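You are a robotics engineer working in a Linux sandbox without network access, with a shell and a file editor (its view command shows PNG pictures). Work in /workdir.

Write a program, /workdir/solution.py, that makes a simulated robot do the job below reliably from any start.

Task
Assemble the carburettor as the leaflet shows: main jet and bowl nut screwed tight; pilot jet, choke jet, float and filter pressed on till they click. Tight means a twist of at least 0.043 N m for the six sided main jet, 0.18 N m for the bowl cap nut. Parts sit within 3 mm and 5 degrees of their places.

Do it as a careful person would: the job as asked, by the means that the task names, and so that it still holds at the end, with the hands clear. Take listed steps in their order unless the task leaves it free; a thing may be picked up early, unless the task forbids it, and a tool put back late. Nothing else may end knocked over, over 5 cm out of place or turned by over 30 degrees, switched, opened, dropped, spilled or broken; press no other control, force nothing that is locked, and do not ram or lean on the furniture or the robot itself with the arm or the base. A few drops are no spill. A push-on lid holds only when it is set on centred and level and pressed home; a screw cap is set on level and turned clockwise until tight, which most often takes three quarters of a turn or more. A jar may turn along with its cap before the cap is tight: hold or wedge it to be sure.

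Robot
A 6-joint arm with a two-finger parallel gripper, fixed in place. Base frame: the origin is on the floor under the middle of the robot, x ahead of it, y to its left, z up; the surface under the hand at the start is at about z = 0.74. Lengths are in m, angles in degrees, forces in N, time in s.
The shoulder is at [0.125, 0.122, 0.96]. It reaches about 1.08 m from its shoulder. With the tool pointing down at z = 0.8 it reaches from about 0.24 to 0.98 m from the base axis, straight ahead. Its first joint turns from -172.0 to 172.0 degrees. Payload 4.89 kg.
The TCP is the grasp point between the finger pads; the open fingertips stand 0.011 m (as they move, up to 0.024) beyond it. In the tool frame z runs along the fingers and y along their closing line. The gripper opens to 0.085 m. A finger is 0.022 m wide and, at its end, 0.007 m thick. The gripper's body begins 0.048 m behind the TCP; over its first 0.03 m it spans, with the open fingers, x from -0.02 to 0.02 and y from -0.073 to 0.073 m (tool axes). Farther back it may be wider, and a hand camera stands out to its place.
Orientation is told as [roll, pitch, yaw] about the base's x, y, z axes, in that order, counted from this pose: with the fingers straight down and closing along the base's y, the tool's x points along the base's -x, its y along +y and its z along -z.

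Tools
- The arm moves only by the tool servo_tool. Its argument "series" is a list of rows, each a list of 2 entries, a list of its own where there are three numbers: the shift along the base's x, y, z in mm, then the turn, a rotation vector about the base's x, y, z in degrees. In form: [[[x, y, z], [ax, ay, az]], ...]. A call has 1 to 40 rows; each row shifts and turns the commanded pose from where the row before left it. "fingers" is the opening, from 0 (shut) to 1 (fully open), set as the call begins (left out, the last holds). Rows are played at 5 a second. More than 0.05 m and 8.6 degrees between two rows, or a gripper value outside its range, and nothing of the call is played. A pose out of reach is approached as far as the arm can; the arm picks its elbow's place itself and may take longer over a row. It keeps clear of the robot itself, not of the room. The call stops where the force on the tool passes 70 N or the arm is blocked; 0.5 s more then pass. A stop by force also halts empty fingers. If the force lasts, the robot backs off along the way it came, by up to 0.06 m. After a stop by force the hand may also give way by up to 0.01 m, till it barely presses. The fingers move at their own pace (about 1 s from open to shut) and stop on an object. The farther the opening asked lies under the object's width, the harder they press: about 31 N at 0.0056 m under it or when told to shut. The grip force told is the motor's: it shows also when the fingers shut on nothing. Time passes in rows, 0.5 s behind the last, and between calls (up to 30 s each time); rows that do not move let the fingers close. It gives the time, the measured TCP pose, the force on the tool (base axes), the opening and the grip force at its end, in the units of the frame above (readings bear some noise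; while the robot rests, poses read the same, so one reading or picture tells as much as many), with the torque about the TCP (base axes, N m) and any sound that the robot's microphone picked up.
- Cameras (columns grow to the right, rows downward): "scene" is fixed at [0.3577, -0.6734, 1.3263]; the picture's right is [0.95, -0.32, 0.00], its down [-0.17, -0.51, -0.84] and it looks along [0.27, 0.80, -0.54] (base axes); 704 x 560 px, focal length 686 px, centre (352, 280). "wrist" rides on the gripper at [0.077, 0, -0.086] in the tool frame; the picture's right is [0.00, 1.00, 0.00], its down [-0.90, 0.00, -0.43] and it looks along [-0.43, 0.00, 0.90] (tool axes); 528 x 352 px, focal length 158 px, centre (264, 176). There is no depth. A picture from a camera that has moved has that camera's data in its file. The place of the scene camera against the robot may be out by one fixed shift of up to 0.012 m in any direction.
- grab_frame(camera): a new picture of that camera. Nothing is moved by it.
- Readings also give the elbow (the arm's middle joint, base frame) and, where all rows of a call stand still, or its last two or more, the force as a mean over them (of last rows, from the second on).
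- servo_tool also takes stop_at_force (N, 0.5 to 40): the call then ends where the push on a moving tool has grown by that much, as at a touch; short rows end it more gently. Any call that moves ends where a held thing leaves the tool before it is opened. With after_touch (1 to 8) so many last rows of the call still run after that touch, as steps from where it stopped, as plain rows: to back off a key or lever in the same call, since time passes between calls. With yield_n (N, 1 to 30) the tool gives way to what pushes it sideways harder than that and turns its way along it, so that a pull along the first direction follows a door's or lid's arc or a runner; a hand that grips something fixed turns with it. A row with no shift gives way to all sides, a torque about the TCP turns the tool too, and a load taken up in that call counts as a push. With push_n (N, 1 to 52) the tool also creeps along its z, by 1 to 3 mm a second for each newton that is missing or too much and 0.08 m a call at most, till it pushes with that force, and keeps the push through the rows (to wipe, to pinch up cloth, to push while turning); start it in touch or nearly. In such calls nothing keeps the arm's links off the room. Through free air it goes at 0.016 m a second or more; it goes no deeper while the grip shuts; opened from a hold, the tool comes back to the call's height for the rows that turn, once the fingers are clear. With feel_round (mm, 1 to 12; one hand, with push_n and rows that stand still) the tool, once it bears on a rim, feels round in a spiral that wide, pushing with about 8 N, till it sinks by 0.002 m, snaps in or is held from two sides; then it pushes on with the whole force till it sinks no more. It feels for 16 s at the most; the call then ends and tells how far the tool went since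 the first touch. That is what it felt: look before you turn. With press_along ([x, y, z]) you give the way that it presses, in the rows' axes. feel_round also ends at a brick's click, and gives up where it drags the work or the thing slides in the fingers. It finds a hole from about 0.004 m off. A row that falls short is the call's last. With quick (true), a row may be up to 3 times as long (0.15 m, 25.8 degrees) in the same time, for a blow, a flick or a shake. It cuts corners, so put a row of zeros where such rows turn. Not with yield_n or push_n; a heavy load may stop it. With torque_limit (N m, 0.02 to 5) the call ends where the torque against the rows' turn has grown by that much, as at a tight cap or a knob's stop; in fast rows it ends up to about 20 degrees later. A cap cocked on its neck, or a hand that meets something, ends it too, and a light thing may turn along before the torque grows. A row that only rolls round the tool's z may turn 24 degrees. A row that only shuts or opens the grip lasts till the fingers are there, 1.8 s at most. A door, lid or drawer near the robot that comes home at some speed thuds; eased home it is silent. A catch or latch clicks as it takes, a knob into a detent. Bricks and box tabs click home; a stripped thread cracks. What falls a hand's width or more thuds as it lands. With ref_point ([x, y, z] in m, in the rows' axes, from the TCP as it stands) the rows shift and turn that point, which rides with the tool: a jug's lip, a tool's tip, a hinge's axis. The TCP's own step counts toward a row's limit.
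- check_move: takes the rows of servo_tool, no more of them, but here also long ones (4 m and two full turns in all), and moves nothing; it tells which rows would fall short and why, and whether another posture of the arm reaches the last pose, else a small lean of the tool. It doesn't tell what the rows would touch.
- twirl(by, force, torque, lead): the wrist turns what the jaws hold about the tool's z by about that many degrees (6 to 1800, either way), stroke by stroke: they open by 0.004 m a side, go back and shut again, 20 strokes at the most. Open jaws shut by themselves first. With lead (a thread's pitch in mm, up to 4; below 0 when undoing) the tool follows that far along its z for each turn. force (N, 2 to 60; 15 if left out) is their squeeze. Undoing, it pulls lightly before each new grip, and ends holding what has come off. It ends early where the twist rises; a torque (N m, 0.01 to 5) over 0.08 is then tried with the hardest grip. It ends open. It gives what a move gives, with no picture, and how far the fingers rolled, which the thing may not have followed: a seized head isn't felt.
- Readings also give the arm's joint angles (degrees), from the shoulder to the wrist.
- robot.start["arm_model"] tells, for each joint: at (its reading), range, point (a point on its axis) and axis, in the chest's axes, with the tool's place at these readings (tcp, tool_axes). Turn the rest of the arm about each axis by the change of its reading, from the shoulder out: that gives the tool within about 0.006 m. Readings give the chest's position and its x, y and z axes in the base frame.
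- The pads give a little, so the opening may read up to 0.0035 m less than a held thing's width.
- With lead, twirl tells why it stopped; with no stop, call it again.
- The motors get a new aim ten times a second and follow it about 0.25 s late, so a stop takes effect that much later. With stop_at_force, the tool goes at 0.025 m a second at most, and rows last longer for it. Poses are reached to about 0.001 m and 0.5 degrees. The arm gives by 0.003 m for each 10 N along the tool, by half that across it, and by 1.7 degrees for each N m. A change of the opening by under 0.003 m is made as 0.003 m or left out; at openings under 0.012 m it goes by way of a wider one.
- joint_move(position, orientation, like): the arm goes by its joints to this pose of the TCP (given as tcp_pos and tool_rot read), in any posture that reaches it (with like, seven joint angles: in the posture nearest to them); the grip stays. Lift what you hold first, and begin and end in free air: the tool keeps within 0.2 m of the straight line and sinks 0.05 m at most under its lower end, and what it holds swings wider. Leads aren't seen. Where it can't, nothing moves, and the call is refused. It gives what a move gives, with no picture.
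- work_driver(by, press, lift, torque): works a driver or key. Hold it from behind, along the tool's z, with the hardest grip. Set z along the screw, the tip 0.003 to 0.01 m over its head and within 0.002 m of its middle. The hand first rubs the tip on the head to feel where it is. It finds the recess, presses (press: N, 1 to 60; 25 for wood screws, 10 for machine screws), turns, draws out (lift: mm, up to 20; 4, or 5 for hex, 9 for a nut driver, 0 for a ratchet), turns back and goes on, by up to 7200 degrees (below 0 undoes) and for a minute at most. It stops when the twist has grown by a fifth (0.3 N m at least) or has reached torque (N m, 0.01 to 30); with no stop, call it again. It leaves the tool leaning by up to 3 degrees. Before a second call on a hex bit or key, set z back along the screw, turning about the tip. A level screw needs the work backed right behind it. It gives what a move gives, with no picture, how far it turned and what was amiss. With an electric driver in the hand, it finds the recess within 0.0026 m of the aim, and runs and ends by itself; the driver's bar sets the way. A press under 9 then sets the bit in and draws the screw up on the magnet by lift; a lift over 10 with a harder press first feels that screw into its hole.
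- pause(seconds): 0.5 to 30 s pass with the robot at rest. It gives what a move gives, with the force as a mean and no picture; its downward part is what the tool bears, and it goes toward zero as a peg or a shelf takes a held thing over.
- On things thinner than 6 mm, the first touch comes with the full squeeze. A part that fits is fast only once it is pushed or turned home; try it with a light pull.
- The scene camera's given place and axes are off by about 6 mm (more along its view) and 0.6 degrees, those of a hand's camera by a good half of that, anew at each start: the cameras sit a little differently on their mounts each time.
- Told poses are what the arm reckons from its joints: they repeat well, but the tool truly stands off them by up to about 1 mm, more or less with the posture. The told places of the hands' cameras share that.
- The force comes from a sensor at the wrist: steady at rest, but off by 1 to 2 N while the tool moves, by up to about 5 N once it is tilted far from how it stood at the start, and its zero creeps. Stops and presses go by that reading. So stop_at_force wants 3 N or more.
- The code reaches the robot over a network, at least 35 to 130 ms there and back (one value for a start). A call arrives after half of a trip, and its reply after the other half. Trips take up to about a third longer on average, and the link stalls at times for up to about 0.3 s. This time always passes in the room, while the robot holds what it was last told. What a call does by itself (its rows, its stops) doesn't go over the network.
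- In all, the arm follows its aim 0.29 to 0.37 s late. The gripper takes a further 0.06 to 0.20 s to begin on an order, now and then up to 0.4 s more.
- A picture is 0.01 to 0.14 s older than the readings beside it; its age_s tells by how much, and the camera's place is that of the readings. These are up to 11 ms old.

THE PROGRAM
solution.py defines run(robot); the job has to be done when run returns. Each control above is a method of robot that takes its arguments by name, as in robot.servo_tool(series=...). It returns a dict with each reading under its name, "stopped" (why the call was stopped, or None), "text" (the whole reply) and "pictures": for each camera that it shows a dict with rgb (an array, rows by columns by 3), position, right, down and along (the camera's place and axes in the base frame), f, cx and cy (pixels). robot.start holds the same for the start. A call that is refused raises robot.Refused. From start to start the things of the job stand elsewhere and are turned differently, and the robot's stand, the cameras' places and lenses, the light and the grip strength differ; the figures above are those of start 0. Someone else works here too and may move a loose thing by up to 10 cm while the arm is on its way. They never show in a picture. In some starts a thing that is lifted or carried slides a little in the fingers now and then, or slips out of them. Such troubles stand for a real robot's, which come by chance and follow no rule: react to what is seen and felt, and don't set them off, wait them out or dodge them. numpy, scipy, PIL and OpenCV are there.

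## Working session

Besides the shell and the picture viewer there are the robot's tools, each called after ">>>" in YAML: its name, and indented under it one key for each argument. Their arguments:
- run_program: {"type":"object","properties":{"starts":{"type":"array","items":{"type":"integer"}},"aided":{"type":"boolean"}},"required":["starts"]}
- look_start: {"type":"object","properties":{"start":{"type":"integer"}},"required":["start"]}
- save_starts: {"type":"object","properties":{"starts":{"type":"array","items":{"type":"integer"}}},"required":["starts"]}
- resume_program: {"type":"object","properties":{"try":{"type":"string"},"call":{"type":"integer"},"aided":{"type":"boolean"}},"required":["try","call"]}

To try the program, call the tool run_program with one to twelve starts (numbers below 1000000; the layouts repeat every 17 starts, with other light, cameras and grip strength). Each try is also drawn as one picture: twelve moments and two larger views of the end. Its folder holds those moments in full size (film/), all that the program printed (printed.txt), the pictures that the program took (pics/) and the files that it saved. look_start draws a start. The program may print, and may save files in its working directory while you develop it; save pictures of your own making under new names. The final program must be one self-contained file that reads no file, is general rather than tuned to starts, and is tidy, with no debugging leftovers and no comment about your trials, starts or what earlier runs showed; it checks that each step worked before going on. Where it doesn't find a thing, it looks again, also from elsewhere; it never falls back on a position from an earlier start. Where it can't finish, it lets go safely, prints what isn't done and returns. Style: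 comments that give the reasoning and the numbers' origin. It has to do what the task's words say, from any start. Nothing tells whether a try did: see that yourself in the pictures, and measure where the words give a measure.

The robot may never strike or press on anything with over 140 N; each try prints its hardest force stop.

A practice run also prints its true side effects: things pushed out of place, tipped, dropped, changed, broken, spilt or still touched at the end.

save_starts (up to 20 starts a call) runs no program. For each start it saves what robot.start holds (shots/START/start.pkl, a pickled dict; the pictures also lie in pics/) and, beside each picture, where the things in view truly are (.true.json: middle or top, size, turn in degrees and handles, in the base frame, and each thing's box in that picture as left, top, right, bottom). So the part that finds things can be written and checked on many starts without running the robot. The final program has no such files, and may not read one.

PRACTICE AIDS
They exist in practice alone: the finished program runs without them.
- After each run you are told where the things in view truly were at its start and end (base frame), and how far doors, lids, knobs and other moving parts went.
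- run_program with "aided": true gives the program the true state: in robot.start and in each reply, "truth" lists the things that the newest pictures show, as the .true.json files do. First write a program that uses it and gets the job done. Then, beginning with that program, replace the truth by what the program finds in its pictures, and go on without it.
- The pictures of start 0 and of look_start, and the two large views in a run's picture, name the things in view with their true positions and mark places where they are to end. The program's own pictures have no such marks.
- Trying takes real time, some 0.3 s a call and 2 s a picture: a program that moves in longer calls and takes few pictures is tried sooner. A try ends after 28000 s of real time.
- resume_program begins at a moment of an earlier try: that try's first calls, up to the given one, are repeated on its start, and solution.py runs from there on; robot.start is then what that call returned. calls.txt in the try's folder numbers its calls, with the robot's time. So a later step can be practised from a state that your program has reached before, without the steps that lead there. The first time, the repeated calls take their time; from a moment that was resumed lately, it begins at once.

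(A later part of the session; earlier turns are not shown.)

```bash
cd /workdir && wc -l src/*.py && cat build.sh
```

```text
  177 src/a_geom.py
   81 src/b_models.py
  157 src/c_arm.py
   84 src/d_hand.py
  301 src/e_vision.py
  203 src/f_find.py
  274 src/g_world.py
  173 src/h_plan.py
  361 src/i_job.py
   52 src/j_dev.py
 1863 total
#!/bin/bash
# build.sh [extra files]: concatenates the modules into solution.py
cd /workdir; cat "$@" > solution.py; python3 -c "import ast;ast.parse(open('solution.py').read())"
```

```bash
cd /workdir && cat src/a_geom.py src/b_models.py src/c_arm.py
```

```text
from itertools import islice
from typing import NamedTuple

import cv2
import numpy as np
from scipy import ndimage
from scipy.spatial import ConvexHull, cKDTree
from scipy.spatial.transform import Rotation

# ---------------------------------------------------------------------------
# Poses: 4 x 4 matrices, lengths in mm, angles in degrees.
# ---------------------------------------------------------------------------

def shift(x=0.0, y=0.0, z=0.0):
    T = np.eye(4)
    T[:3, 3] = x, y, z
    return T


def turn(x=0.0, y=0.0, z=0.0):
    """Rotation by the rotation vector (x, y, z)."""
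    T = np.eye(4)
    T[:3, :3] = Rotation.from_rotvec([x, y, z], degrees=True).as_matrix()
    return T


def twist(v):
    """Pose from six numbers: a shift and a rotation vector."""
    return shift(*v[:3]) @ turn(*v[3:6])


def rotvec(T):
    return Rotation.from_matrix(T[:3, :3]).as_rotvec(degrees=True)


def inv(T):
    out = np.eye(4)
    out[:3, :3] = T[:3, :3].T
    out[:3, 3] = -T[:3, :3].T @ T[:3, 3]
    return out


def apply(T, points):
    return np.asarray(points, float) @ T[:3, :3].T + T[:3, 3]


def heading(v):
    return np.degrees(np.arctan2(v[1], v[0]))


def wrap(angle, period=360.0):
    return (angle + period / 2) % period - period / 2


def norm(v):
    return np.linalg.norm(v, axis=-1)


# ---------------------------------------------------------------------------
# Shapes: every thing is a union of convex solids, each with a colour.
# ---------------------------------------------------------------------------

def box(x0, x1, y0, y1, z0, z1):
    return np.array([(x, y, z) for x in (x0, x1) for y in (y0, y1) for z in (z0, z1)], float)


def lathe(profile, x=0.0, y=0.0, sides=24):
    """Corners of an upright round (or six-sided) solid; profile is [(radius, z), ...]."""
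    a = np.arange(sides) * 2 * np.pi / sides
    return np.vstack([np.c_[x + r * np.cos(a), y + r * np.sin(a), np.full(sides, z)]
                      for r, z in profile])


def rod(r, z0, z1, x=0.0, y=0.0, sides=24):
    return lathe([(r, z0), (r, z1)], x, y, sides)


def outline(hx, hy, r, steps=5):
    """Corners of a rectangle with half sides hx, hy and corner radius r."""
    a = np.linspace(0, np.pi / 2, steps)
    quarter = np.c_[hx - r + r * np.cos(a), hy - r + r * np.sin(a)]
    return np.vstack([quarter, quarter[::-1] * (-1, 1), -quarter, quarter[::-1] * (1, -1)])


def slab(corners, z0, z1):
    return np.vstack([np.c_[corners, np.full(len(corners), z)] for z in (z0, z1)])


def ring(outer, inner, z0, z1):
    """A flat ring between two outlines, cut into convex pieces."""
    return [slab(np.array([outer[i - 1], outer[i], inner[i], inner[i - 1]]), z0, z1)
            for i in range(len(outer))]


class Shape:
    """Solids [(colour, corners), ...] with sample points along their edges."""

    def __init__(self, solids, spacing=1.0):
        self.solids, self.spacing = solids, spacing
        self.corners = np.vstack([c for _, c in solids])
        self.middle = (self.corners.min(0) + self.corners.max(0)) / 2
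        self.radius = norm(self.corners - self.middle).max()
        stops = np.cumsum([len(c) for _, c in solids])
        self.spans = [slice(stop - len(c), stop) for stop, (_, c) in zip(stops, solids)]
        self.centres = np.array([c.mean(0) for _, c in solids])
        planes, ends, normals, base = [], [], [], 0
        for _, corners in solids:
            hull = ConvexHull(corners)
            planes.append(np.unique(hull.equations.round(5), axis=0))
            for i, (simplex, neighbours) in enumerate(zip(hull.simplices, hull.neighbors)):
                for m, j in enumerate(neighbours):
                    n1, n2 = hull.equations[i, :3], hull.equations[j, :3]
                    if j > i and n1 @ n2 < 0.9999:
                        ends.append(base + np.delete(simplex, m))
                        normals.append((n1, n2))
            base += len(corners)
        self.first_plane = np.cumsum([0] + [len(p) for p in planes[:-1]])
        self.planes = np.vstack(planes)
        ends = np.array(ends)
        length = norm(self.corners[ends[:, 1]] - self.corners[ends[:, 0]])
        count = np.maximum(np.round(length / spacing), 1).astype(int)
        edge = np.repeat(np.arange(len(ends)), count)
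        part = np.concatenate([(np.arange(n) + 0.5) / n for n in count])
        a, b = self.corners[ends[edge, 0]], self.corners[ends[edge, 1]]
        points = a + part[:, None] * (b - a)
        n1, n2 = np.array(normals)[edge].transpose(1, 0, 2)
        # A seam where two solids meet flush shows no edge.
        sharp = (n1 * n2).sum(1) < 0.8
        covered = (self.contains(points + 0.03 * n1 - 0.03 * n2)
                   | self.contains(points + 0.03 * n2 - 0.03 * n1))
        real = ~(sharp & covered & ~self.contains(points + 0.03 * (n1 + n2)))
        self.points, self.n1, self.n2, self.sharp = points[real], n1[real], n2[real], sharp[real]
        self.tangents = ((b - a) / length[edge, None])[real]

    def back_to_front(self, eye):
        return np.argsort(self.centres @ (eye - self.middle))

    def distances(self, points):
        """Signed distance of the points to each solid (too small beside its corners)."""
        return np.maximum.reduceat(points @ self.planes[:, :3].T + self.planes[:, 3],
                                   self.first_plane, axis=1)

    def contains(self, points):
        return self.distances(points).min(1) < 0

    def skin(self, spacing):
        """Points spread over the outer faces."""
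        points = []
        for _, corners in self.solids:
            for a, b, c in corners[ConvexHull(corners).simplices]:
                n = int(max(norm(np.array([b - a, c - a, c - b]))) / spacing) + 1
                u, v = np.mgrid[:n + 1, :n + 1].reshape(2, -1, 1) / n
                points.append((a + u * (b - a) + v * (c - a))[(u + v)[:, 0] < 1.001])
        points = np.vstack(points)
        points = points[np.unique((points / spacing).round(), axis=0, return_index=True)[1]]
        return np.vstack([self.corners, points[self.distances(points).min(1) > -0.2]])

    def hides(self, points, eye):
        """Which points are hidden from the eye by one of the solids."""
        rays = eye - points
        rays /= norm(rays)[:, None]
        # The ray starts 0.4 mm out, and the solids are shrunk by 0.03 mm, so that
        # an edge isn't hidden by its own faces.
        height = (points + 0.4 * rays) @ self.planes[:, :3].T + self.planes[:, 3] + 0.03
        slope = rays @ self.planes[:, :3].T
        cross = -height / np.where(np.abs(slope) < 1e-9, 1e-9, slope)
        entering = slope <= -1e-9
        enter = np.maximum.reduceat(np.where(entering, cross, 0.0), self.first_plane, axis=1)
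        leave = np.minimum.reduceat(np.where(entering, 1e9, cross), self.first_plane, axis=1)
        return (np.maximum(enter, 0) < leave).any(1)

    def seen_edges(self, eye):
        """Indices of the edge samples that show from the eye (in the shape's frame)."""
        rays = eye - self.points
        front1, front2 = (rays * self.n1).sum(1) > 0, (rays * self.n2).sum(1) > 0
        index = np.flatnonzero((front1 != front2) | (front1 & self.sharp))
        return index[~self.hides(self.points[index], eye)]


# ---------------------------------------------------------------------------
# The things. Sizes are measured from camera pictures, to about 0.2 mm.
# A part's z runs along its axis as assembled, from its lower end up.
# ---------------------------------------------------------------------------

def along_y(corners, z):
    return apply(shift(z=z) @ turn(x=-90), corners)


def along_x(corners, y, z):
    return apply(shift(y=y, z=z) @ turn(y=90), corners)


def body_solids():
    """Origin on the table under the tower; x points to the forks and the leaflet."""
    solids = [('red', box(-49.7, 49.7, -64.8, 64.8, 0, 6)),
              ('grey', rod(15.5, 6, 60)),
              ('grey', slab(outline(33.1, 29.1, 6), 75, 80)),
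              ('grey', slab(outline(29.6, 25.6, 3.1), 80, 84)),
              ('grey', box(-22, 22, -20, 20, 60, 75)),
              ('grey', box(19.2, 33.2, -57.5, -20, 68, 73)),
              ('brass', rod(2.55, 73, 85.5, 26.1, -50.5)),
              ('grey', along_y(rod(24.1, 33, 54.3, sides=40), 51.8)),
              ('grey', along_y(lathe([(17.4, 27), (24.1, 33)], sides=40), 51.8)),
              ('grey', along_y(rod(17.4, -51.6, 33, sides=40), 51.8)),
              ('brass', along_x(rod(5, -39, -35, sides=6), 0, 51.8)),
              ('black', along_x(rod(3, -35, -26), 0, 51.8)),
              ('grey', along_x(rod(4.7, -26, -10), 0, 51.8))]
    solids += [('steel', rod(5.5, 6, 10, x, y, 6)) for x in (-39.2, 39.2) for y in (-54.1, 54.1)]
    # Choke socket, pilot socket, tower and needle seat, each with its dark bore.
    for colour, x, y, r, bore, top in (('grey', -21, -13, 6, 3.4, 93), ('grey', -21, 13, 5.25, 2.55, 92.7),
                                       ('grey', 0, 0, 7, 4.8, 118), ('brass', 16, 0, 5, 2.85, 92)):
        solids += [(colour, rod(r, 84, top, x, y)), ('black', rod(bore, top - 1, top + 0.1, x, y))]
    for y in (-17, 17):
        solids += [('grey', box(x0, x1, y - 1.9, y + 1.9, z0, z1)) for x0, x1, z0, z1 in
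                   ((20.5, 28.5, 84, 98.9), (20.5, 22.65, 98.9, 104.4), (26.35, 28.5, 98.9, 104.4))]
    return solids


def float_solids():
    """Two black lobes, joined by a brass plate to the steel hinge pin."""
    solids = []
    for side in (-1, 1):
        middle = (side * 15.85, -5.35)
        solids.append(('black', np.vstack([slab(outline(6.45, 15.15, 2, 3) + middle, 1.2, 17.4),
                                           slab(outline(5.25, 13.95, 1, 3) + middle, 0, 18.6)])))
    return solids + [('steel', along_x(rod(1.5, -20, 20, sides=16), 17.6, 12.2)),
                     ('brass', box(-12.3, 12.3, 4.7, 17.6, 11.7, 12.7))]


def circle(r):
    return rod(r, 0, 1)[:24, :2]


SHAPES = {name: Shape(solids, spacing) for name, spacing, solids in (
    ('body', 1.5, body_solids()),
    ('choke jet', 0.8, [('steel', lathe([(2.1, 0), (2.6, 0.5), (2.6, 8.2)])), ('green', rod(4.9, 8.2, 19))]),
    ('pilot jet', 0.8, [('brass', lathe([(1.35, 0), (1.85, 0.5), (1.85, 8)])), ('brass', rod(3.9, 8, 19))]),
    ('needle', 0.8, [('steel', lathe([(1, 0), (2.5, 2.5), (2.5, 15.1), (2.1, 15.5)]))]),
    ('tube', 0.8, [('brass', rod(3.4, 0, 26)), ('brass', rod(5.5, 26, 32)), ('brass', rod(2.6, 31, 32.1))]),
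    ('main jet', 0.8, [('brass', lathe([(2.1, 0), (2.5, 0.4), (2.5, 4.7)])),
                       ('brass', apply(turn(z=30), rod(5.15, 4.7, 12.6, sides=6)))]),
    ('float', 1.0, float_solids()),
    ('gasket', 1.5, [('orange', c) for c in ring(outline(30.1, 34, 7), outline(26.1, 30, 3), 0, 1.5)]),
    ('bowl', 1.5, [('grey', slab(outline(29.1, 33.2, 6.2), 0, 31)), ('black', rod(7.2, 30, 31.1))]),
    ('washer', 1.0, [('red', c) for c in ring(circle(12.1), circle(7.35), 0, 2)]),
    ('nut', 1.0, [('brass', apply(turn(z=30), lathe([(12.7, 0), (12.7, 21.1), (11.3, 23)], sides=6))),
                  ('brass', rod(7.1, -0.1, 1))]),
    ('filter', 1.0, [('black', rod(6.3, 0, 15.2)), ('white', rod(3, 42, 52)),
                     ('cream', lathe([(9, 15.2), (11, 17.2), (11, 40), (9, 42)]))]),
    ('jet block', 4.0, [('wood', box(-70, 70, -50, 50, 0, 10)), ('wood', box(43, 47, 9, 41, 10, 17))]),
    ('ribbed board', 3.0, [('wood', box(-45, 45, -20, 20, 0, 6)), ('wood', box(-45, 45, -16, -8, 6, 14)),
                           ('wood', box(-45, 45, 8, 16, 6, 14))]),
    ('peg block', 3.0, [('wood', box(-25, 25, -25, 25, 0, 10)), ('wood', rod(2.5, 10, 17))]),
    ('fuse block', 4.0, [('pine', box(-65, 65, -55, 55, 0, 16)), ('pine', box(-48, 48, -38, 38, 16, 24))]),
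    ('leaflet', 8.0, [('white', np.array([(x, y, z) for x, z in ((0, 0), (193, 0), (193, 265))
                                          for y in (-210, 210)], float))]),
)}
SHAPES['other leaflet'] = SHAPES['leaflet']


# ---------------------------------------------------------------------------
# The arm.
# ---------------------------------------------------------------------------

DOWN = np.diag([-1.0, 1.0, -1.0, 1.0])   # tool axes at roll, pitch, yaw = 0
FULL_OPENING = 85.0
ROW_SHIFT, ROW_TURN, ROWS = 45.0, 8.2, 40  # just under servo_tool's limits
STILL = [[0.0, 0.0, 0.0], [0.0, 0.0, 0.0]]


class Trouble(Exception):
    """A step didn't work out; the message says what was seen or felt."""


class Slipped(Trouble):
    """The held part has left the fingers."""


class Missing(Trouble):
    """The part was let go at its seat, but isn't in it."""


def raised(T, by):
    return shift(z=by) @ T


def fingertip(opening):
    """How far the fingertips stand beyond the TCP: they swing on 57 mm links."""
    return np.sqrt(57.15 ** 2 - (opening / 2 - 6.3) ** 2) - 32.8


def lean_and_yaw(T):
    """Splits an orientation into a yaw about the vertical and a lean away from it."""
    axis = np.cross((0, 0, -1), T[:3, 2])
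    lean = axis / max(norm(axis), 1e-9) * np.degrees(np.arctan2(norm(axis), -T[2, 2]))
    return lean, heading((turn(*-lean) @ T @ DOWN)[:3, 0])


class Arm:
    """Moves the tool by poses. `aim` is the commanded pose, `pose` the measured one."""

    def __init__(self, robot):
        self.robot = robot
        self.opening = FULL_OPENING
        self.clicks = 0
        self.read(robot.start)
        self.aim = self.pose
        model = robot.start['arm_model']
        chest = np.array(robot.start['chest position']) * 1000
        point, axis = chest + np.array(model['point']) * 1000, np.array(model['axis'])

        def across(a, b):
            return norm(np.cross(point[a] - point[b], axis[1]))

        self.base = point[0]
        self.upper_arm, self.forearm = across(1, 3), across(3, 4)
        self.side_offset = (point[6] - point[0]) @ axis[1]
        self.wrist_link = (point[5] - point[6]) @ axis[5]
        self.hand_length = (chest + np.array(model['tcp']) * 1000 - point[5]) @ axis[6]

    def read(self, reply):
        self.pose = shift(*np.array(reply['tcp_pos']) * 1000)
        self.pose[:3, :3] = (Rotation.from_euler('xyz', reply['tool_rot'], degrees=True).as_matrix()
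                             @ DOWN[:3, :3])
        self.width = reply['gripper_width'] * 1000
        self.force = np.array(reply['contact_force'])
        self.clicks += 'snap' in str(reply.get('heard'))
        self.reply = reply
        return reply

    def posture(self, T):
        """First joint, last joint, stretch (0 to 1) and the wrist's centres for a tool pose."""
        wrist = T[:3, 3] - self.hand_length * T[:3, 2]
        out = wrist - self.base
        swing = heading(out) - np.degrees(np.arcsin(min(self.side_offset / norm(out[:2]), 1)))
        side = turn(z=swing)[:3, 1]
        link = np.cross(side, T[:3, 2])
        link /= norm(link)
        roll = np.degrees(np.arctan2(np.cross(link, T[:3, 0]) @ T[:3, 2], link @ T[:3, 0]))
        knee = wrist + self.wrist_link * link
        forearm_end = knee - self.side_offset * side
        stretch = norm(forearm_end - self.base) / (self.upper_arm + self.forearm)
        return swing, roll, stretch, np.array([wrist, knee, forearm_end])

    def between(self, A, B, step=ROW_SHIFT):
        """Poses on the straight way from A to B, yawing round the way that the last joint allows."""
        (lean_a, yaw_a), (lean_b, yaw_b) = lean_and_yaw(A), lean_and_yaw(B)
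        change = np.subtract(self.posture(B)[:2], self.posture(A)[:2])
        by_joints = change[0] - change[1]
        yaw = by_joints + wrap(yaw_b - yaw_a - by_joints)
        way, lean = B[:3, 3] - A[:3, 3], lean_b - lean_a
        n = int(max(norm(way) / step, (abs(yaw) + norm(lean)) / ROW_TURN)) + 1
        return [shift(*A[:3, 3] + s * way) @ turn(*lean_a + s * lean) @ turn(z=yaw_a + s * yaw) @ DOWN
                for s in np.arange(1, n + 1) / n]

    def rows(self, poses):
        return [[(B[:3, 3] - A[:3, 3]).tolist(), rotvec(B @ inv(A)).tolist()]
                for A, B in zip([self.aim] + poses, poses)]

    def servo(self, rows, **options):
        return self.read(self.robot.servo_tool(series=rows, fingers=self.opening / FULL_OPENING, **options))

    def lag(self, T):
        """How much farther the tool is from T than the arm's give under its load explains."""
        return max(norm((T - self.pose)[:3, 3]), norm(rotvec(T @ inv(self.pose)))) - 0.6 * norm(self.force)

    def move(self, *stops, step=ROW_SHIFT, rest=1, **options):
        """Goes through the stops in straight lines. Returns why it was stopped, or None."""
        poses = []
        for A, B in zip((self.aim,) + stops, stops):
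            poses += self.between(A, B, step)
        poses += [poses[-1]] * rest
        for i in range(0, len(poses), ROWS):
            part = poses[i:i + ROWS]
            stopped = self.servo(self.rows(part), **options)['stopped']
            # After a long swing, the arm may need a moment more. What is left then is rounding.
            late = not stopped and self.lag(part[-1]) > 2
            if late:
                stopped = self.servo([STILL] * 5)['stopped'] or self.lag(part[-1]) > 6 and 'the arm fell short'
                log('LAG', inv(part[-1]) @ self.pose, self.force, stopped)  # DEV
            self.aim = self.pose if stopped or late else part[-1]
            if stopped and 'left the tool' in stopped:
                raise Slipped('it slipped out of the fingers')
            if stopped:
                return stopped
        return None

    def lower(self, z, force, step):
        """Goes straight down to the height z in steps of that length, or till it pushes with that force."""
        return self.move(raised(self.aim, z - self.aim[2, 3]), step=step, stop_at_force=force)

    def grip(self, opening):
        self.opening = opening
        return self.servo([STILL])

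    def settle(self, T):
        """Takes out what the pose is off by. The arm's aim goes in steps of 1 mm and 0.5 degrees."""
        for _ in range(2):
            self.aim = self.pose
            if np.abs(T - self.pose)[:3, 3].max() < 0.55 and norm(rotvec(T @ inv(self.pose))) < 0.6:
                break
            self.move(T, rest=2)
        self.aim = self.pose

    def point(self, T, tip):
        """Settles at T, then leans the tool by up to 1.5 degrees till the tip (a point in the tool's
        frame) stands over its place to 0.2 mm: finer than a shift can do."""
        self.settle(T)
        for _ in range(3):
            lever = self.pose[:3, :3] @ tip
            miss = (apply(T, tip) - apply(self.pose, tip)) * (1, 1, 0)
            lean = np.degrees(np.cross(lever * (0, 0, 1), miss)) / lever[2] ** 2
            if norm(miss) < 0.2 or norm(lean) < 0.3 or norm(rotvec(turn(*lean) @ self.pose @ inv(T))) > 1.5:
                break
            self.move(shift(*self.aim[:3, 3]) @ turn(*lean) @ shift(*-self.aim[:3, 3]) @ self.aim, rest=2)
```

```bash
cd /workdir && cat src/d_hand.py src/e_vision.py
```

```text
# ---------------------------------------------------------------------------
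# Room for the hand.
# ---------------------------------------------------------------------------

def hand_boxes(opening):
    """Boxes round the hand in the tool frame: (x0, x1, y0, y1, z0, z1, wanted gap).

    With a pair of openings, they hold the fingers all the way between the two.
    """
    face, wide = np.min(opening) / 2, np.max(opening) / 2
    tip, short = fingertip(2 * face), fingertip(2 * wide)
    finger = [(-11, 11, face, wide + 7, short - 38, tip, 0.0),               # pad
              (-7.5, 7.5, face, wide + 13.5, short - 40, tip - 6, 0.0),      # its backing
              (-14, 14, face, wide + 32, short - 66, tip - 39, 1.0),         # knuckle
              (-20, 20, 0, max(wide + 32, 62), -100, tip - 62, 2.0)]         # links
    return np.array(finger + [(x0, x1, -y1, -y0, z0, z1, gap) for x0, x1, y0, y1, z0, z1, gap in finger]
                    + [(-40, 40, -40, 40, -200, -75, 3.0),               # gripper body and flange
                       (-56, -35, -18, 18, -122, -84, 3.0),              # its plug
                       (35, 75, -10, 10, -132, -100, 3.0),               # camera stalk
                       (70, 88, -14, 14, -118, -84, 3.0),                # camera
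                       (65, 99, -14, 14, -108, -88, 3.0)], float)


WRIST_RADIUS = 85.0   # holds each wrist joint's housing, with a gap

# Spacing of the points that stand for a thing, and the gap to keep from it.
# The leaflet stands loose and is placed least exactly.
OBSTACLES = {'leaflet': (9.0, 12.0), 'other leaflet': (9.0, 12.0),
             'fuse block': (6.0, 5.0), 'jet block': (4.0, 1.0),
             'ribbed board': (3.0, 1.0), 'peg block': (3.0, 1.0), 'bowl': (3.0, 0.5), 'body': (2.5, 0.0)}
SKINS = {name: shape.skin(OBSTACLES.get(name, (2.0,))[0]) for name, shape in SHAPES.items()}


class Room:
    """Tells the room round the hand (mm, 15 at most) among things at the given poses."""

    def __init__(self, arm, table, poses):
        self.arm, self.table = arm, table
        self.clouds = [apply(pose, SKINS[name]) for name, pose in poses.items()]
        self.gaps = [OBSTACLES.get(name, (0, 0.5))[1] for name in poses]
        self.middles = np.array([apply(pose, SHAPES[name].middle) for name, pose in poses.items()]).reshape(-1, 3)
        self.radii = np.array([SHAPES[name].radius for name in poses])

    def __call__(self, T, opening, load=None, floor=np.inf):
        """`load`: corners of a held part in the tool frame. `floor`: a level that the fingers may touch."""
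        _, roll, stretch, joints = self.arm.posture(T)
        # The last joint ends near 170 degrees; nearer than 200 mm the wrist meets the arm's own stand.
        if abs(roll) > 163 or stretch > 0.97 or norm(joints[:, :2] - self.arm.base[:2]).min() < 200:
            return -99.0
        boxes = hand_boxes(opening)
        if load is not None:
            boxes = np.vstack([boxes, np.r_[np.c_[load.min(0), load.max(0)].ravel(), 0]])
        middle, half = (boxes[:, 1:6:2] + boxes[:, 0:6:2]) / 2, (boxes[:, 1:6:2] - boxes[:, 0:6:2]) / 2
        bottom = apply(T, middle)[:, 2] - half @ np.abs(T[2, :3]) - boxes[:, 6]
        grazing = (boxes[:, 6] == 0) & (bottom > floor - 1)

        def distances(points):
            out = np.abs(points[:, None] - middle) - half
            excused = np.outer(points @ T[2, :3] + T[2, 3] < floor + 0.8, grazing)
            return (norm(np.maximum(out, 0)) + np.minimum(out.max(2), 0) - boxes[:, 6] + 15 * excused).min(1)

        least = min(15.0, bottom[~grazing].min() - self.table, joints[:, 2].min() - WRIST_RADIUS - self.table)
        low, high = (middle - half).min(0) - 27, (middle + half).max(0) + 27
        near_hand = distances(apply(inv(T), self.middles)) < self.radii + 27
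        for cloud, gap, centre, radius, near in zip(self.clouds, self.gaps, self.middles, self.radii, near_hand):
            for joint in joints[norm(joints - centre) < radius + WRIST_RADIUS + 27]:
                least = min(least, norm(cloud - joint).min() - gap - WRIST_RADIUS)
            if near:
                local = apply(inv(T), cloud)
                local = local[((local > low) & (local < high)).all(1)]
                if len(local):
                    least = min(least, distances(local).min() - gap)
        return least

    def from_above(self, T, opening, wanted=15.0, floor=np.inf):
        """The least room on the way straight down to T; gives up where it's less than `wanted`."""
        least = self(T, opening, floor=floor)
        for height in (8, 20, 40, 70, 110):
            if least < wanted:
                break
            least = min(least, self(raised(T, height), opening, floor=floor))
        return least


# ---------------------------------------------------------------------------
# Pictures.
# ---------------------------------------------------------------------------

def ramp(x, a, b):
    return np.clip((x - a) / (b - a), 0, 1)


def colour_maps(rgb):
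    """For each colour name, how much each pixel looks like it (0 to 1).

    Hues are taken as ratios, so that shadows don't count. Grey, black and white are
    told from the blue bench by its own colour nearby, which lamps wash out in places.
    """
    r, g, b = cv2.GaussianBlur(rgb.astype(np.float32), (0, 0), 0.6).transpose(2, 0, 1)
    total = r + g + b + 20
    warm, green = (r - b) / total, (g - (r + b) / 2) / total
    bench = (ramp(warm, -0.055, -0.085) * ramp(np.abs(green), 0.05, 0.035) * ramp(total, 80, 140))

    def on_bench(values):
        sums = np.dstack([values * bench, bench])
        small = cv2.resize(sums, None, fx=0.25, fy=0.25, interpolation=cv2.INTER_AREA)
        small = cv2.GaussianBlur(small, (0, 0), 2.5) + 0.02 * small.mean((0, 1)) + 1e-6
        return cv2.resize(small[..., 0] / small[..., 1], rgb.shape[1::-1])

    other = ramp(warm / np.minimum(on_bench(warm), -0.07), 0.75, 0.45)
    light = total / on_bench(total)
    hue = np.degrees(np.arctan2(green + 0.003, warm + 0.04))
    plain = ramp(np.hypot(warm + 0.02, 1.5 * green), 0.11, 0.07)
    yellow = ramp(warm, -0.01, 0.06) * ramp(hue, 2, 7) * ramp(hue, 65, 45)
    brown = ramp(warm, 0.0, 0.06) * ramp(hue, -17, -12) * ramp(hue, 7, 2)
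    glare = ramp(np.minimum(r, b), 215, 245)
    # Polished steel mirrors the bench, so it often shows only as a streak darker or lighter than it.
    streak = ramp(np.abs(np.log(total / (3.1 * cv2.medianBlur((total / 3.1).astype(np.uint8), 15)))), 0.06, 0.2)
    return {'bench': 1 - other,
            'red': ramp(warm, 0.02, 0.1) * ramp(hue, -11, -16),
            'orange': ramp(warm, 0.03, 0.13) * ramp(hue, -20, -14) * ramp(hue, 8, 3) * ramp(light, 0.7, 1.0),
            'wood': brown * ramp(light, 1.4, 1.1),
            'pine': ramp(warm, 0.05, 0.12) * ramp(hue, -6, -1) * ramp(light, 0.8, 1.1),
            'brass': np.maximum(yellow, 0.7 * glare),
            'cream': np.maximum(yellow * ramp(light, 0.5, 0.9), glare),
            'green': ramp(green, 0.03, 0.08) * ramp(hue, 45, 65),
            'grey': other * plain * ramp(light, 0.25, 0.45),
            'steel': np.maximum(other * plain, streak * np.maximum(1 - other, plain)),
            'white': other * plain * ramp(light, 0.8, 1.1),
            'black': np.maximum(other * plain * ramp(light, 1.0, 0.7), ramp(light, 0.45, 0.3)),
            'any': other}


def fill(canvas, pixels, value):
    hull = cv2.convexHull(np.round(np.clip(pixels, -1e4, 1e4) * 16).astype(np.int32))
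    cv2.fillConvexPoly(canvas, hull, value, shift=4)


class Camera:
    """What is learnt of a camera: how it truly sits against its told place."""

    def __init__(self):
        self.correction = np.eye(4)


class View:
    """One picture. `hand` is (tool pose, opening) for the wrist camera, whose view the fingers cut."""

    def __init__(self, picture, camera, hand=None):
        self.camera, self.hand = camera, hand
        self.told = shift(*np.array(picture['position']) * 1000)
        axes = np.column_stack([picture['right'], picture['down'], picture['along']])
        self.told[:3, :3] = Rotation.from_matrix(axes).as_matrix()
        self.f, self.centre = picture['f'], np.array([picture['cx'], picture['cy']]) - 0.5
        self.rgb = np.asarray(picture['rgb'])
        self.size = np.array(self.rgb.shape[1::-1])
        self.colours = {name: (m * 255).astype(np.uint8) for name, m in colour_maps(self.rgb).items()}
        self.open = np.ones(self.rgb.shape[:2], np.uint8)
        if hand:
            tool, opening = hand
            for limits in hand_boxes(opening)[:8]:
                corners = apply(inv(self.pose) @ tool, box(*limits[:6]))
                corners[:, 2] = np.maximum(corners[:, 2], 5)
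                fill(self.open, self.pixels(corners), 0)

    @property
    def pose(self):
        return self.told @ self.camera.correction

    @property
    def eye(self):
        return self.pose[:3, 3]

    def pixels(self, local):
        return self.centre + self.f * local[..., :2] / local[..., 2:]

    def on_plane(self, pixels, z):
        """The points at height z that show at these pixels."""
        rays = np.c_[(pixels - self.centre) / self.f, np.ones(len(pixels))] @ self.pose[:3, :3].T
        return self.eye + rays * (z - self.eye[2]) / np.minimum(rays[:, 2:], -1e-3)

    def lookup(self, image, points):
        """The image's values where the points show; 0 outside the picture and behind the fingers."""
        local = apply(inv(self.pose), points)
        uv = self.pixels(local).round()
        inside = (local[:, 2] > 20) & (uv >= 0).all(1) & (uv < self.size).all(1)
        u, v = (uv * inside[:, None]).astype(int).T
        return image[v, u] * inside * self.open[v, u]

    def grain(self, point):
        """Millimetres a pixel at this point."""
        ray = point - self.eye
        return np.maximum(ray @ self.pose[:3, 2], 0.4 * norm(ray)) ** 1.5 / norm(ray) ** 0.5 / self.f

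    def sees(self, point):
        return bool(self.lookup(self.open, point[None])[0])


def hidden(points, eye, others):
    """Which points are hidden from the eye by one of the other things, [(shape, pose), ...]."""
    out = np.zeros(len(points), bool)
    middle = points.mean(0)
    reach = norm(points - middle).max()
    for shape, pose in others:
        centre = apply(pose, shape.middle)
        along = np.clip((centre - middle) @ (eye - middle) / norm(eye - middle) ** 2, 0, 1)
        if norm(middle + along * (eye - middle) - centre) < reach + shape.radius:
            out |= shape.hides(apply(inv(pose), points), apply(inv(pose), eye))
    return out


class Patch:
    """The piece of a picture round a thing, redrawn as if the camera looked straight at it."""

    HALF = 30   # pixels; the thing's radius takes 22 of them

    def __init__(self, view, shape, pose, slide=0.0, others=()):
        self.shape, self.eye = shape, view.eye
        self.middle = apply(pose, shape.middle)
        ahead = (self.middle - self.eye) / norm(self.middle - self.eye)
        right = np.cross(view.pose[:3, 1], ahead)
        right /= norm(right)
        self.axes = np.column_stack([right, np.cross(ahead, right), ahead])
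        scale = (shape.radius + 1) / 22
        self.f = norm(self.middle - self.eye) / scale
        self.slide = int(slide / scale)
        half = self.HALF + self.slide
        grid = np.dstack([*np.mgrid[-half:half + 1, -half:half + 1][::-1], np.full((2 * half + 1,) * 2, self.f)])
        rays = grid @ self.axes.T
        local = rays @ view.pose[:3, :3]
        local[..., 2] = np.maximum(local[..., 2], 1e-3)
        uv = view.pixels(local).astype(np.float32)
        self.open = cv2.remap(view.open, uv, None, cv2.INTER_NEAREST).astype(np.float32)
        # Only what stands higher than the thing can hide it.
        top = apply(pose, shape.corners)[:, 2].max()
        taller = [(s, p) for s, p in others if apply(p, s.corners)[:, 2].max() > top + 1]
        if taller and top < self.eye[2] - 20:
            few = cv2.resize(rays, (24, 24)).reshape(-1, 3)
            points = self.eye + few * (top - self.eye[2]) / np.minimum(few[:, 2:], -0.05 * self.f)
            shown = ~hidden(points, self.eye, taller).reshape(24, 24)
            self.open *= cv2.resize(shown.astype(np.float32), self.open.shape) > 0.8
        self.colours = sorted({colour for colour, _ in shape.solids})
        self.maps = [(cv2.remap(view.colours[c], uv, None, cv2.INTER_LINEAR) / np.float32(255) - 0.5) * self.open
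                     for c in self.colours]
        # The rim that has to be of another colour lies just outside the picture's blur.
        blur = view.grain(self.middle) / scale
        self.inner, self.outer = (cv2.getStructuringElement(cv2.MORPH_ELLIPSE, (2 * int(r) + 1,) * 2)
                                  for r in (min(0.7 * blur + 0.5, 4), min(max(2 * blur + 1.5, 3), 7)))

    def match(self, pose):
        """Slides the thing's outline over the patch.

        Returns the best fit (1 = right colours inside and none of them round it), the share
        of the thing that shows, and the pose moved to there.
        """
        labels = np.zeros((2 * self.HALF + 1,) * 2, np.uint8)
        T = inv(pose)
        eye = apply(T, self.eye)
        local = (apply(pose, self.shape.corners) - self.eye) @ self.axes
        uv = self.HALF + self.f * local[:, :2] / np.maximum(local[:, 2:], 1)
        for k in self.shape.back_to_front(eye):
            fill(labels, uv[self.shape.spans[k]], 1 + self.colours.index(self.shape.solids[k][0]))
        body = (labels > 0).astype(np.uint8)
        outside = 1 - cv2.dilate(body, self.inner)
        score, weights = 0.0, 0.0
        for k, colour_map in enumerate(self.maps):
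            inside = (labels == k + 1).astype(np.uint8)
            rim = cv2.dilate(inside, self.outer) * outside
            weight = np.sqrt(inside.sum())
            if weight:
                mask = inside / inside.sum() - rim / rim.sum() if rim.any() else 2 * inside / inside.sum()
                score = score + weight * cv2.matchTemplate(colour_map, mask.astype(np.float32), cv2.TM_CCORR)
                weights += weight
        if not weights:
            return 0.0, 0.0, pose
        v, u = np.unravel_index(score.argmax(), score.shape)
        around = cv2.dilate(body, self.outer)
        shown = (self.open[v:v + len(body), u:u + len(body)] * around).sum() / around.sum()
        ray = self.axes @ (u - self.slide, v - self.slide, self.f)
        moved = self.eye + ray * (self.middle[2] - self.eye[2]) / min(ray[2], -1e-3) - self.middle
        return score[v, u] / weights / max(shown, 0.5), shown, shift(*moved * (self.slide > 0)) @ pose


def find_edges(rgb, pixels, normals, density, reach):
    """For each pixel: how far along its normal the picture's edge lies, and a weight for that.

    The whole outline is first slid, by up to `reach` pixels, to where it meets the most edges;
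    each pixel then takes the edge nearest to there, which keeps it off neighbouring edges.
    """
    image = cv2.GaussianBlur(rgb.astype(np.float32), (0, 0), 0.5)
    steps = np.arange(-reach - 3, reach + 3.01, 0.5)
    profile = 0
    for sideways in (-0.7, 0, 0.7):
        start = pixels + sideways * normals[:, ::-1] * (1, -1)
        at = (start[:, None] + steps[:, None] * normals[:, None]).astype(np.float32)
        profile = profile + cv2.remap(image, at, None, cv2.INTER_CUBIC, borderMode=cv2.BORDER_REPLICATE) / 3
    slope = norm(profile[:, 2:] - profile[:, :-2])
    a, b, c = slope[:, :-2], slope[:, 1:-1], slope[:, 2:]
    steps, each = steps[2:-2], np.arange(len(pixels))
    slides = np.mgrid[-reach:reach + 0.1:0.5, -reach:reach + 0.1:0.5].reshape(2, -1).T
    slides = slides[norm(slides) <= reach]
    met = np.sqrt(b)[each, np.round(2 * (slides @ normals.T - steps[0])).astype(int)] @ density
    common = normals @ slides[(met * (1 - 0.05 * (norm(slides) / max(reach, 1)) ** 2)).argmax()]
    width = 0.8 + 0.15 * reach
    merit = (b >= a) * (b > c) * np.sqrt(b) * np.exp(-0.5 * ((steps - common[:, None]) / width) ** 2)
    best = each, merit.argmax(1)
    a, b, c = a[best], b[best], c[best]
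    offset = steps[best[1]] + np.clip(0.25 * (a - c) / np.minimum(a - 2 * b + c, -1e-6), -0.5, 0.5)
    return offset, density * ramp(b, 4, 20) * (merit[best] > 0.1) / (1 + ((offset - common) / (width - 0.45)) ** 2)


def edge_errors(view, camera_pose, shape, pose, reach, others):
    """Edge points of the thing, the picture's offsets from them (px), their weights and gradients."""
    eye = camera_pose[:3, 3]
    index = shape.seen_edges(apply(inv(pose), eye))
    points = apply(pose, shape.points[index])
    keep = view.lookup(cv2.erode(view.open, np.ones((5, 5)), borderValue=0), points) > 0
    if keep.any():
        keep[keep] = ~hidden(points[keep], eye, others)
    if keep.sum() < 6:
        return None
    index, points = index[keep], points[keep]
    local = apply(inv(camera_pose), points)
    uv = view.pixels(local)
    run = view.pixels(local + 0.1 * shape.tangents[index] @ (inv(camera_pose) @ pose)[:3, :3].T) - uv
    normals = run[:, ::-1] * (1, -1) / np.maximum(norm(run), 1e-6)[:, None]
    # Samples that crowd into one pixel tell no more than one does.
    density = np.minimum(norm(run) * 10 * shape.spacing, 1)
    offset, weight = find_edges(view.rgb, uv, normals, density, reach)
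    gradient = np.c_[normals, -(normals * local[:, :2]).sum(1) / local[:, 2]] * view.f / local[:, 2:]
    return points, local, offset, weight, gradient, density


def likeness(views, shape, pose, others=()):
    """How well the pictures show the thing at this pose, from 0 to 1: by its colours, and by
    the share of its edges that are where they should be. Near and whole views count most.
    None where no view shows it."""
    total = weights = 0.0
    for view in views:
        found = edge_errors(view, view.pose, shape, pose, 0, others)
        if found is not None:
            colours, shown, _ = Patch(view, shape, pose, others=others).match(pose)
            weight = max(shown - 0.3, 0) / view.grain(apply(pose, shape.middle)) ** 2
            total += weight * (0.7 * colours + 0.3 * found[3].sum() / found[5].sum())
            weights += weight
    return total / weights if weights > 0 else None


def refine(views, shape, pose, freedom, reaches=(2, 1, 0, 0), others=(), frame=None, calibrate=False):
    """Moves the thing till its edges lie on those of the pictures (Gauss-Newton).

    `freedom` tells how far it may be off: along and about the axes of `frame` (the base's
    by default), in mm and degrees. Each view may be off by 0.3 mm, as the arm's told poses are.
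    With `calibrate`, the place of the views' camera on its mount is fitted too.
    """
    axes = (np.eye(4) if frame is None else frame)[:3, :3]
    spread = np.r_[freedom, np.repeat([4.0, 0.5], 3) if calibrate else np.zeros(6),
                   np.tile(np.repeat([0.3, 0.05], 3), len(views))]
    stiffness = 1 / np.maximum(spread, 1e-4) ** 2
    moved = np.zeros(len(spread))
    for reach in reaches:
        A, b = np.diag(stiffness), -stiffness * moved
        middle = apply(pose, shape.middle)
        for k, view in enumerate(views):
            own = slice(12 + 6 * k, 18 + 6 * k)
            camera_pose = view.pose @ twist(moved[own])
            found = edge_errors(view, camera_pose, shape, pose, reach, others)
            if found is None:
                continue
            points, local, offset, weight, gradient, _ = found
            push = gradient @ camera_pose[:3, :3].T
            J = np.zeros((len(points), len(spread)))
            J[:, :6] = np.c_[push @ axes, np.radians(np.cross(points - middle, push)) @ axes]
            J[:, 6:12] = J[:, own] = -np.c_[gradient, np.radians(np.cross(local, gradient))]
            weight = weight / 0.5 ** 2
            A += J.T @ (J * weight[:, None])
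            b += J.T @ (offset * weight)
        step = np.linalg.solve(A, b)
        moved += step
        pose = shift(*middle + axes @ step[:3]) @ turn(*axes @ step[3:6]) @ shift(*-middle) @ pose
        if calibrate:
            views[0].camera.correction = views[0].camera.correction @ twist(step[6:12])
    return pose
```

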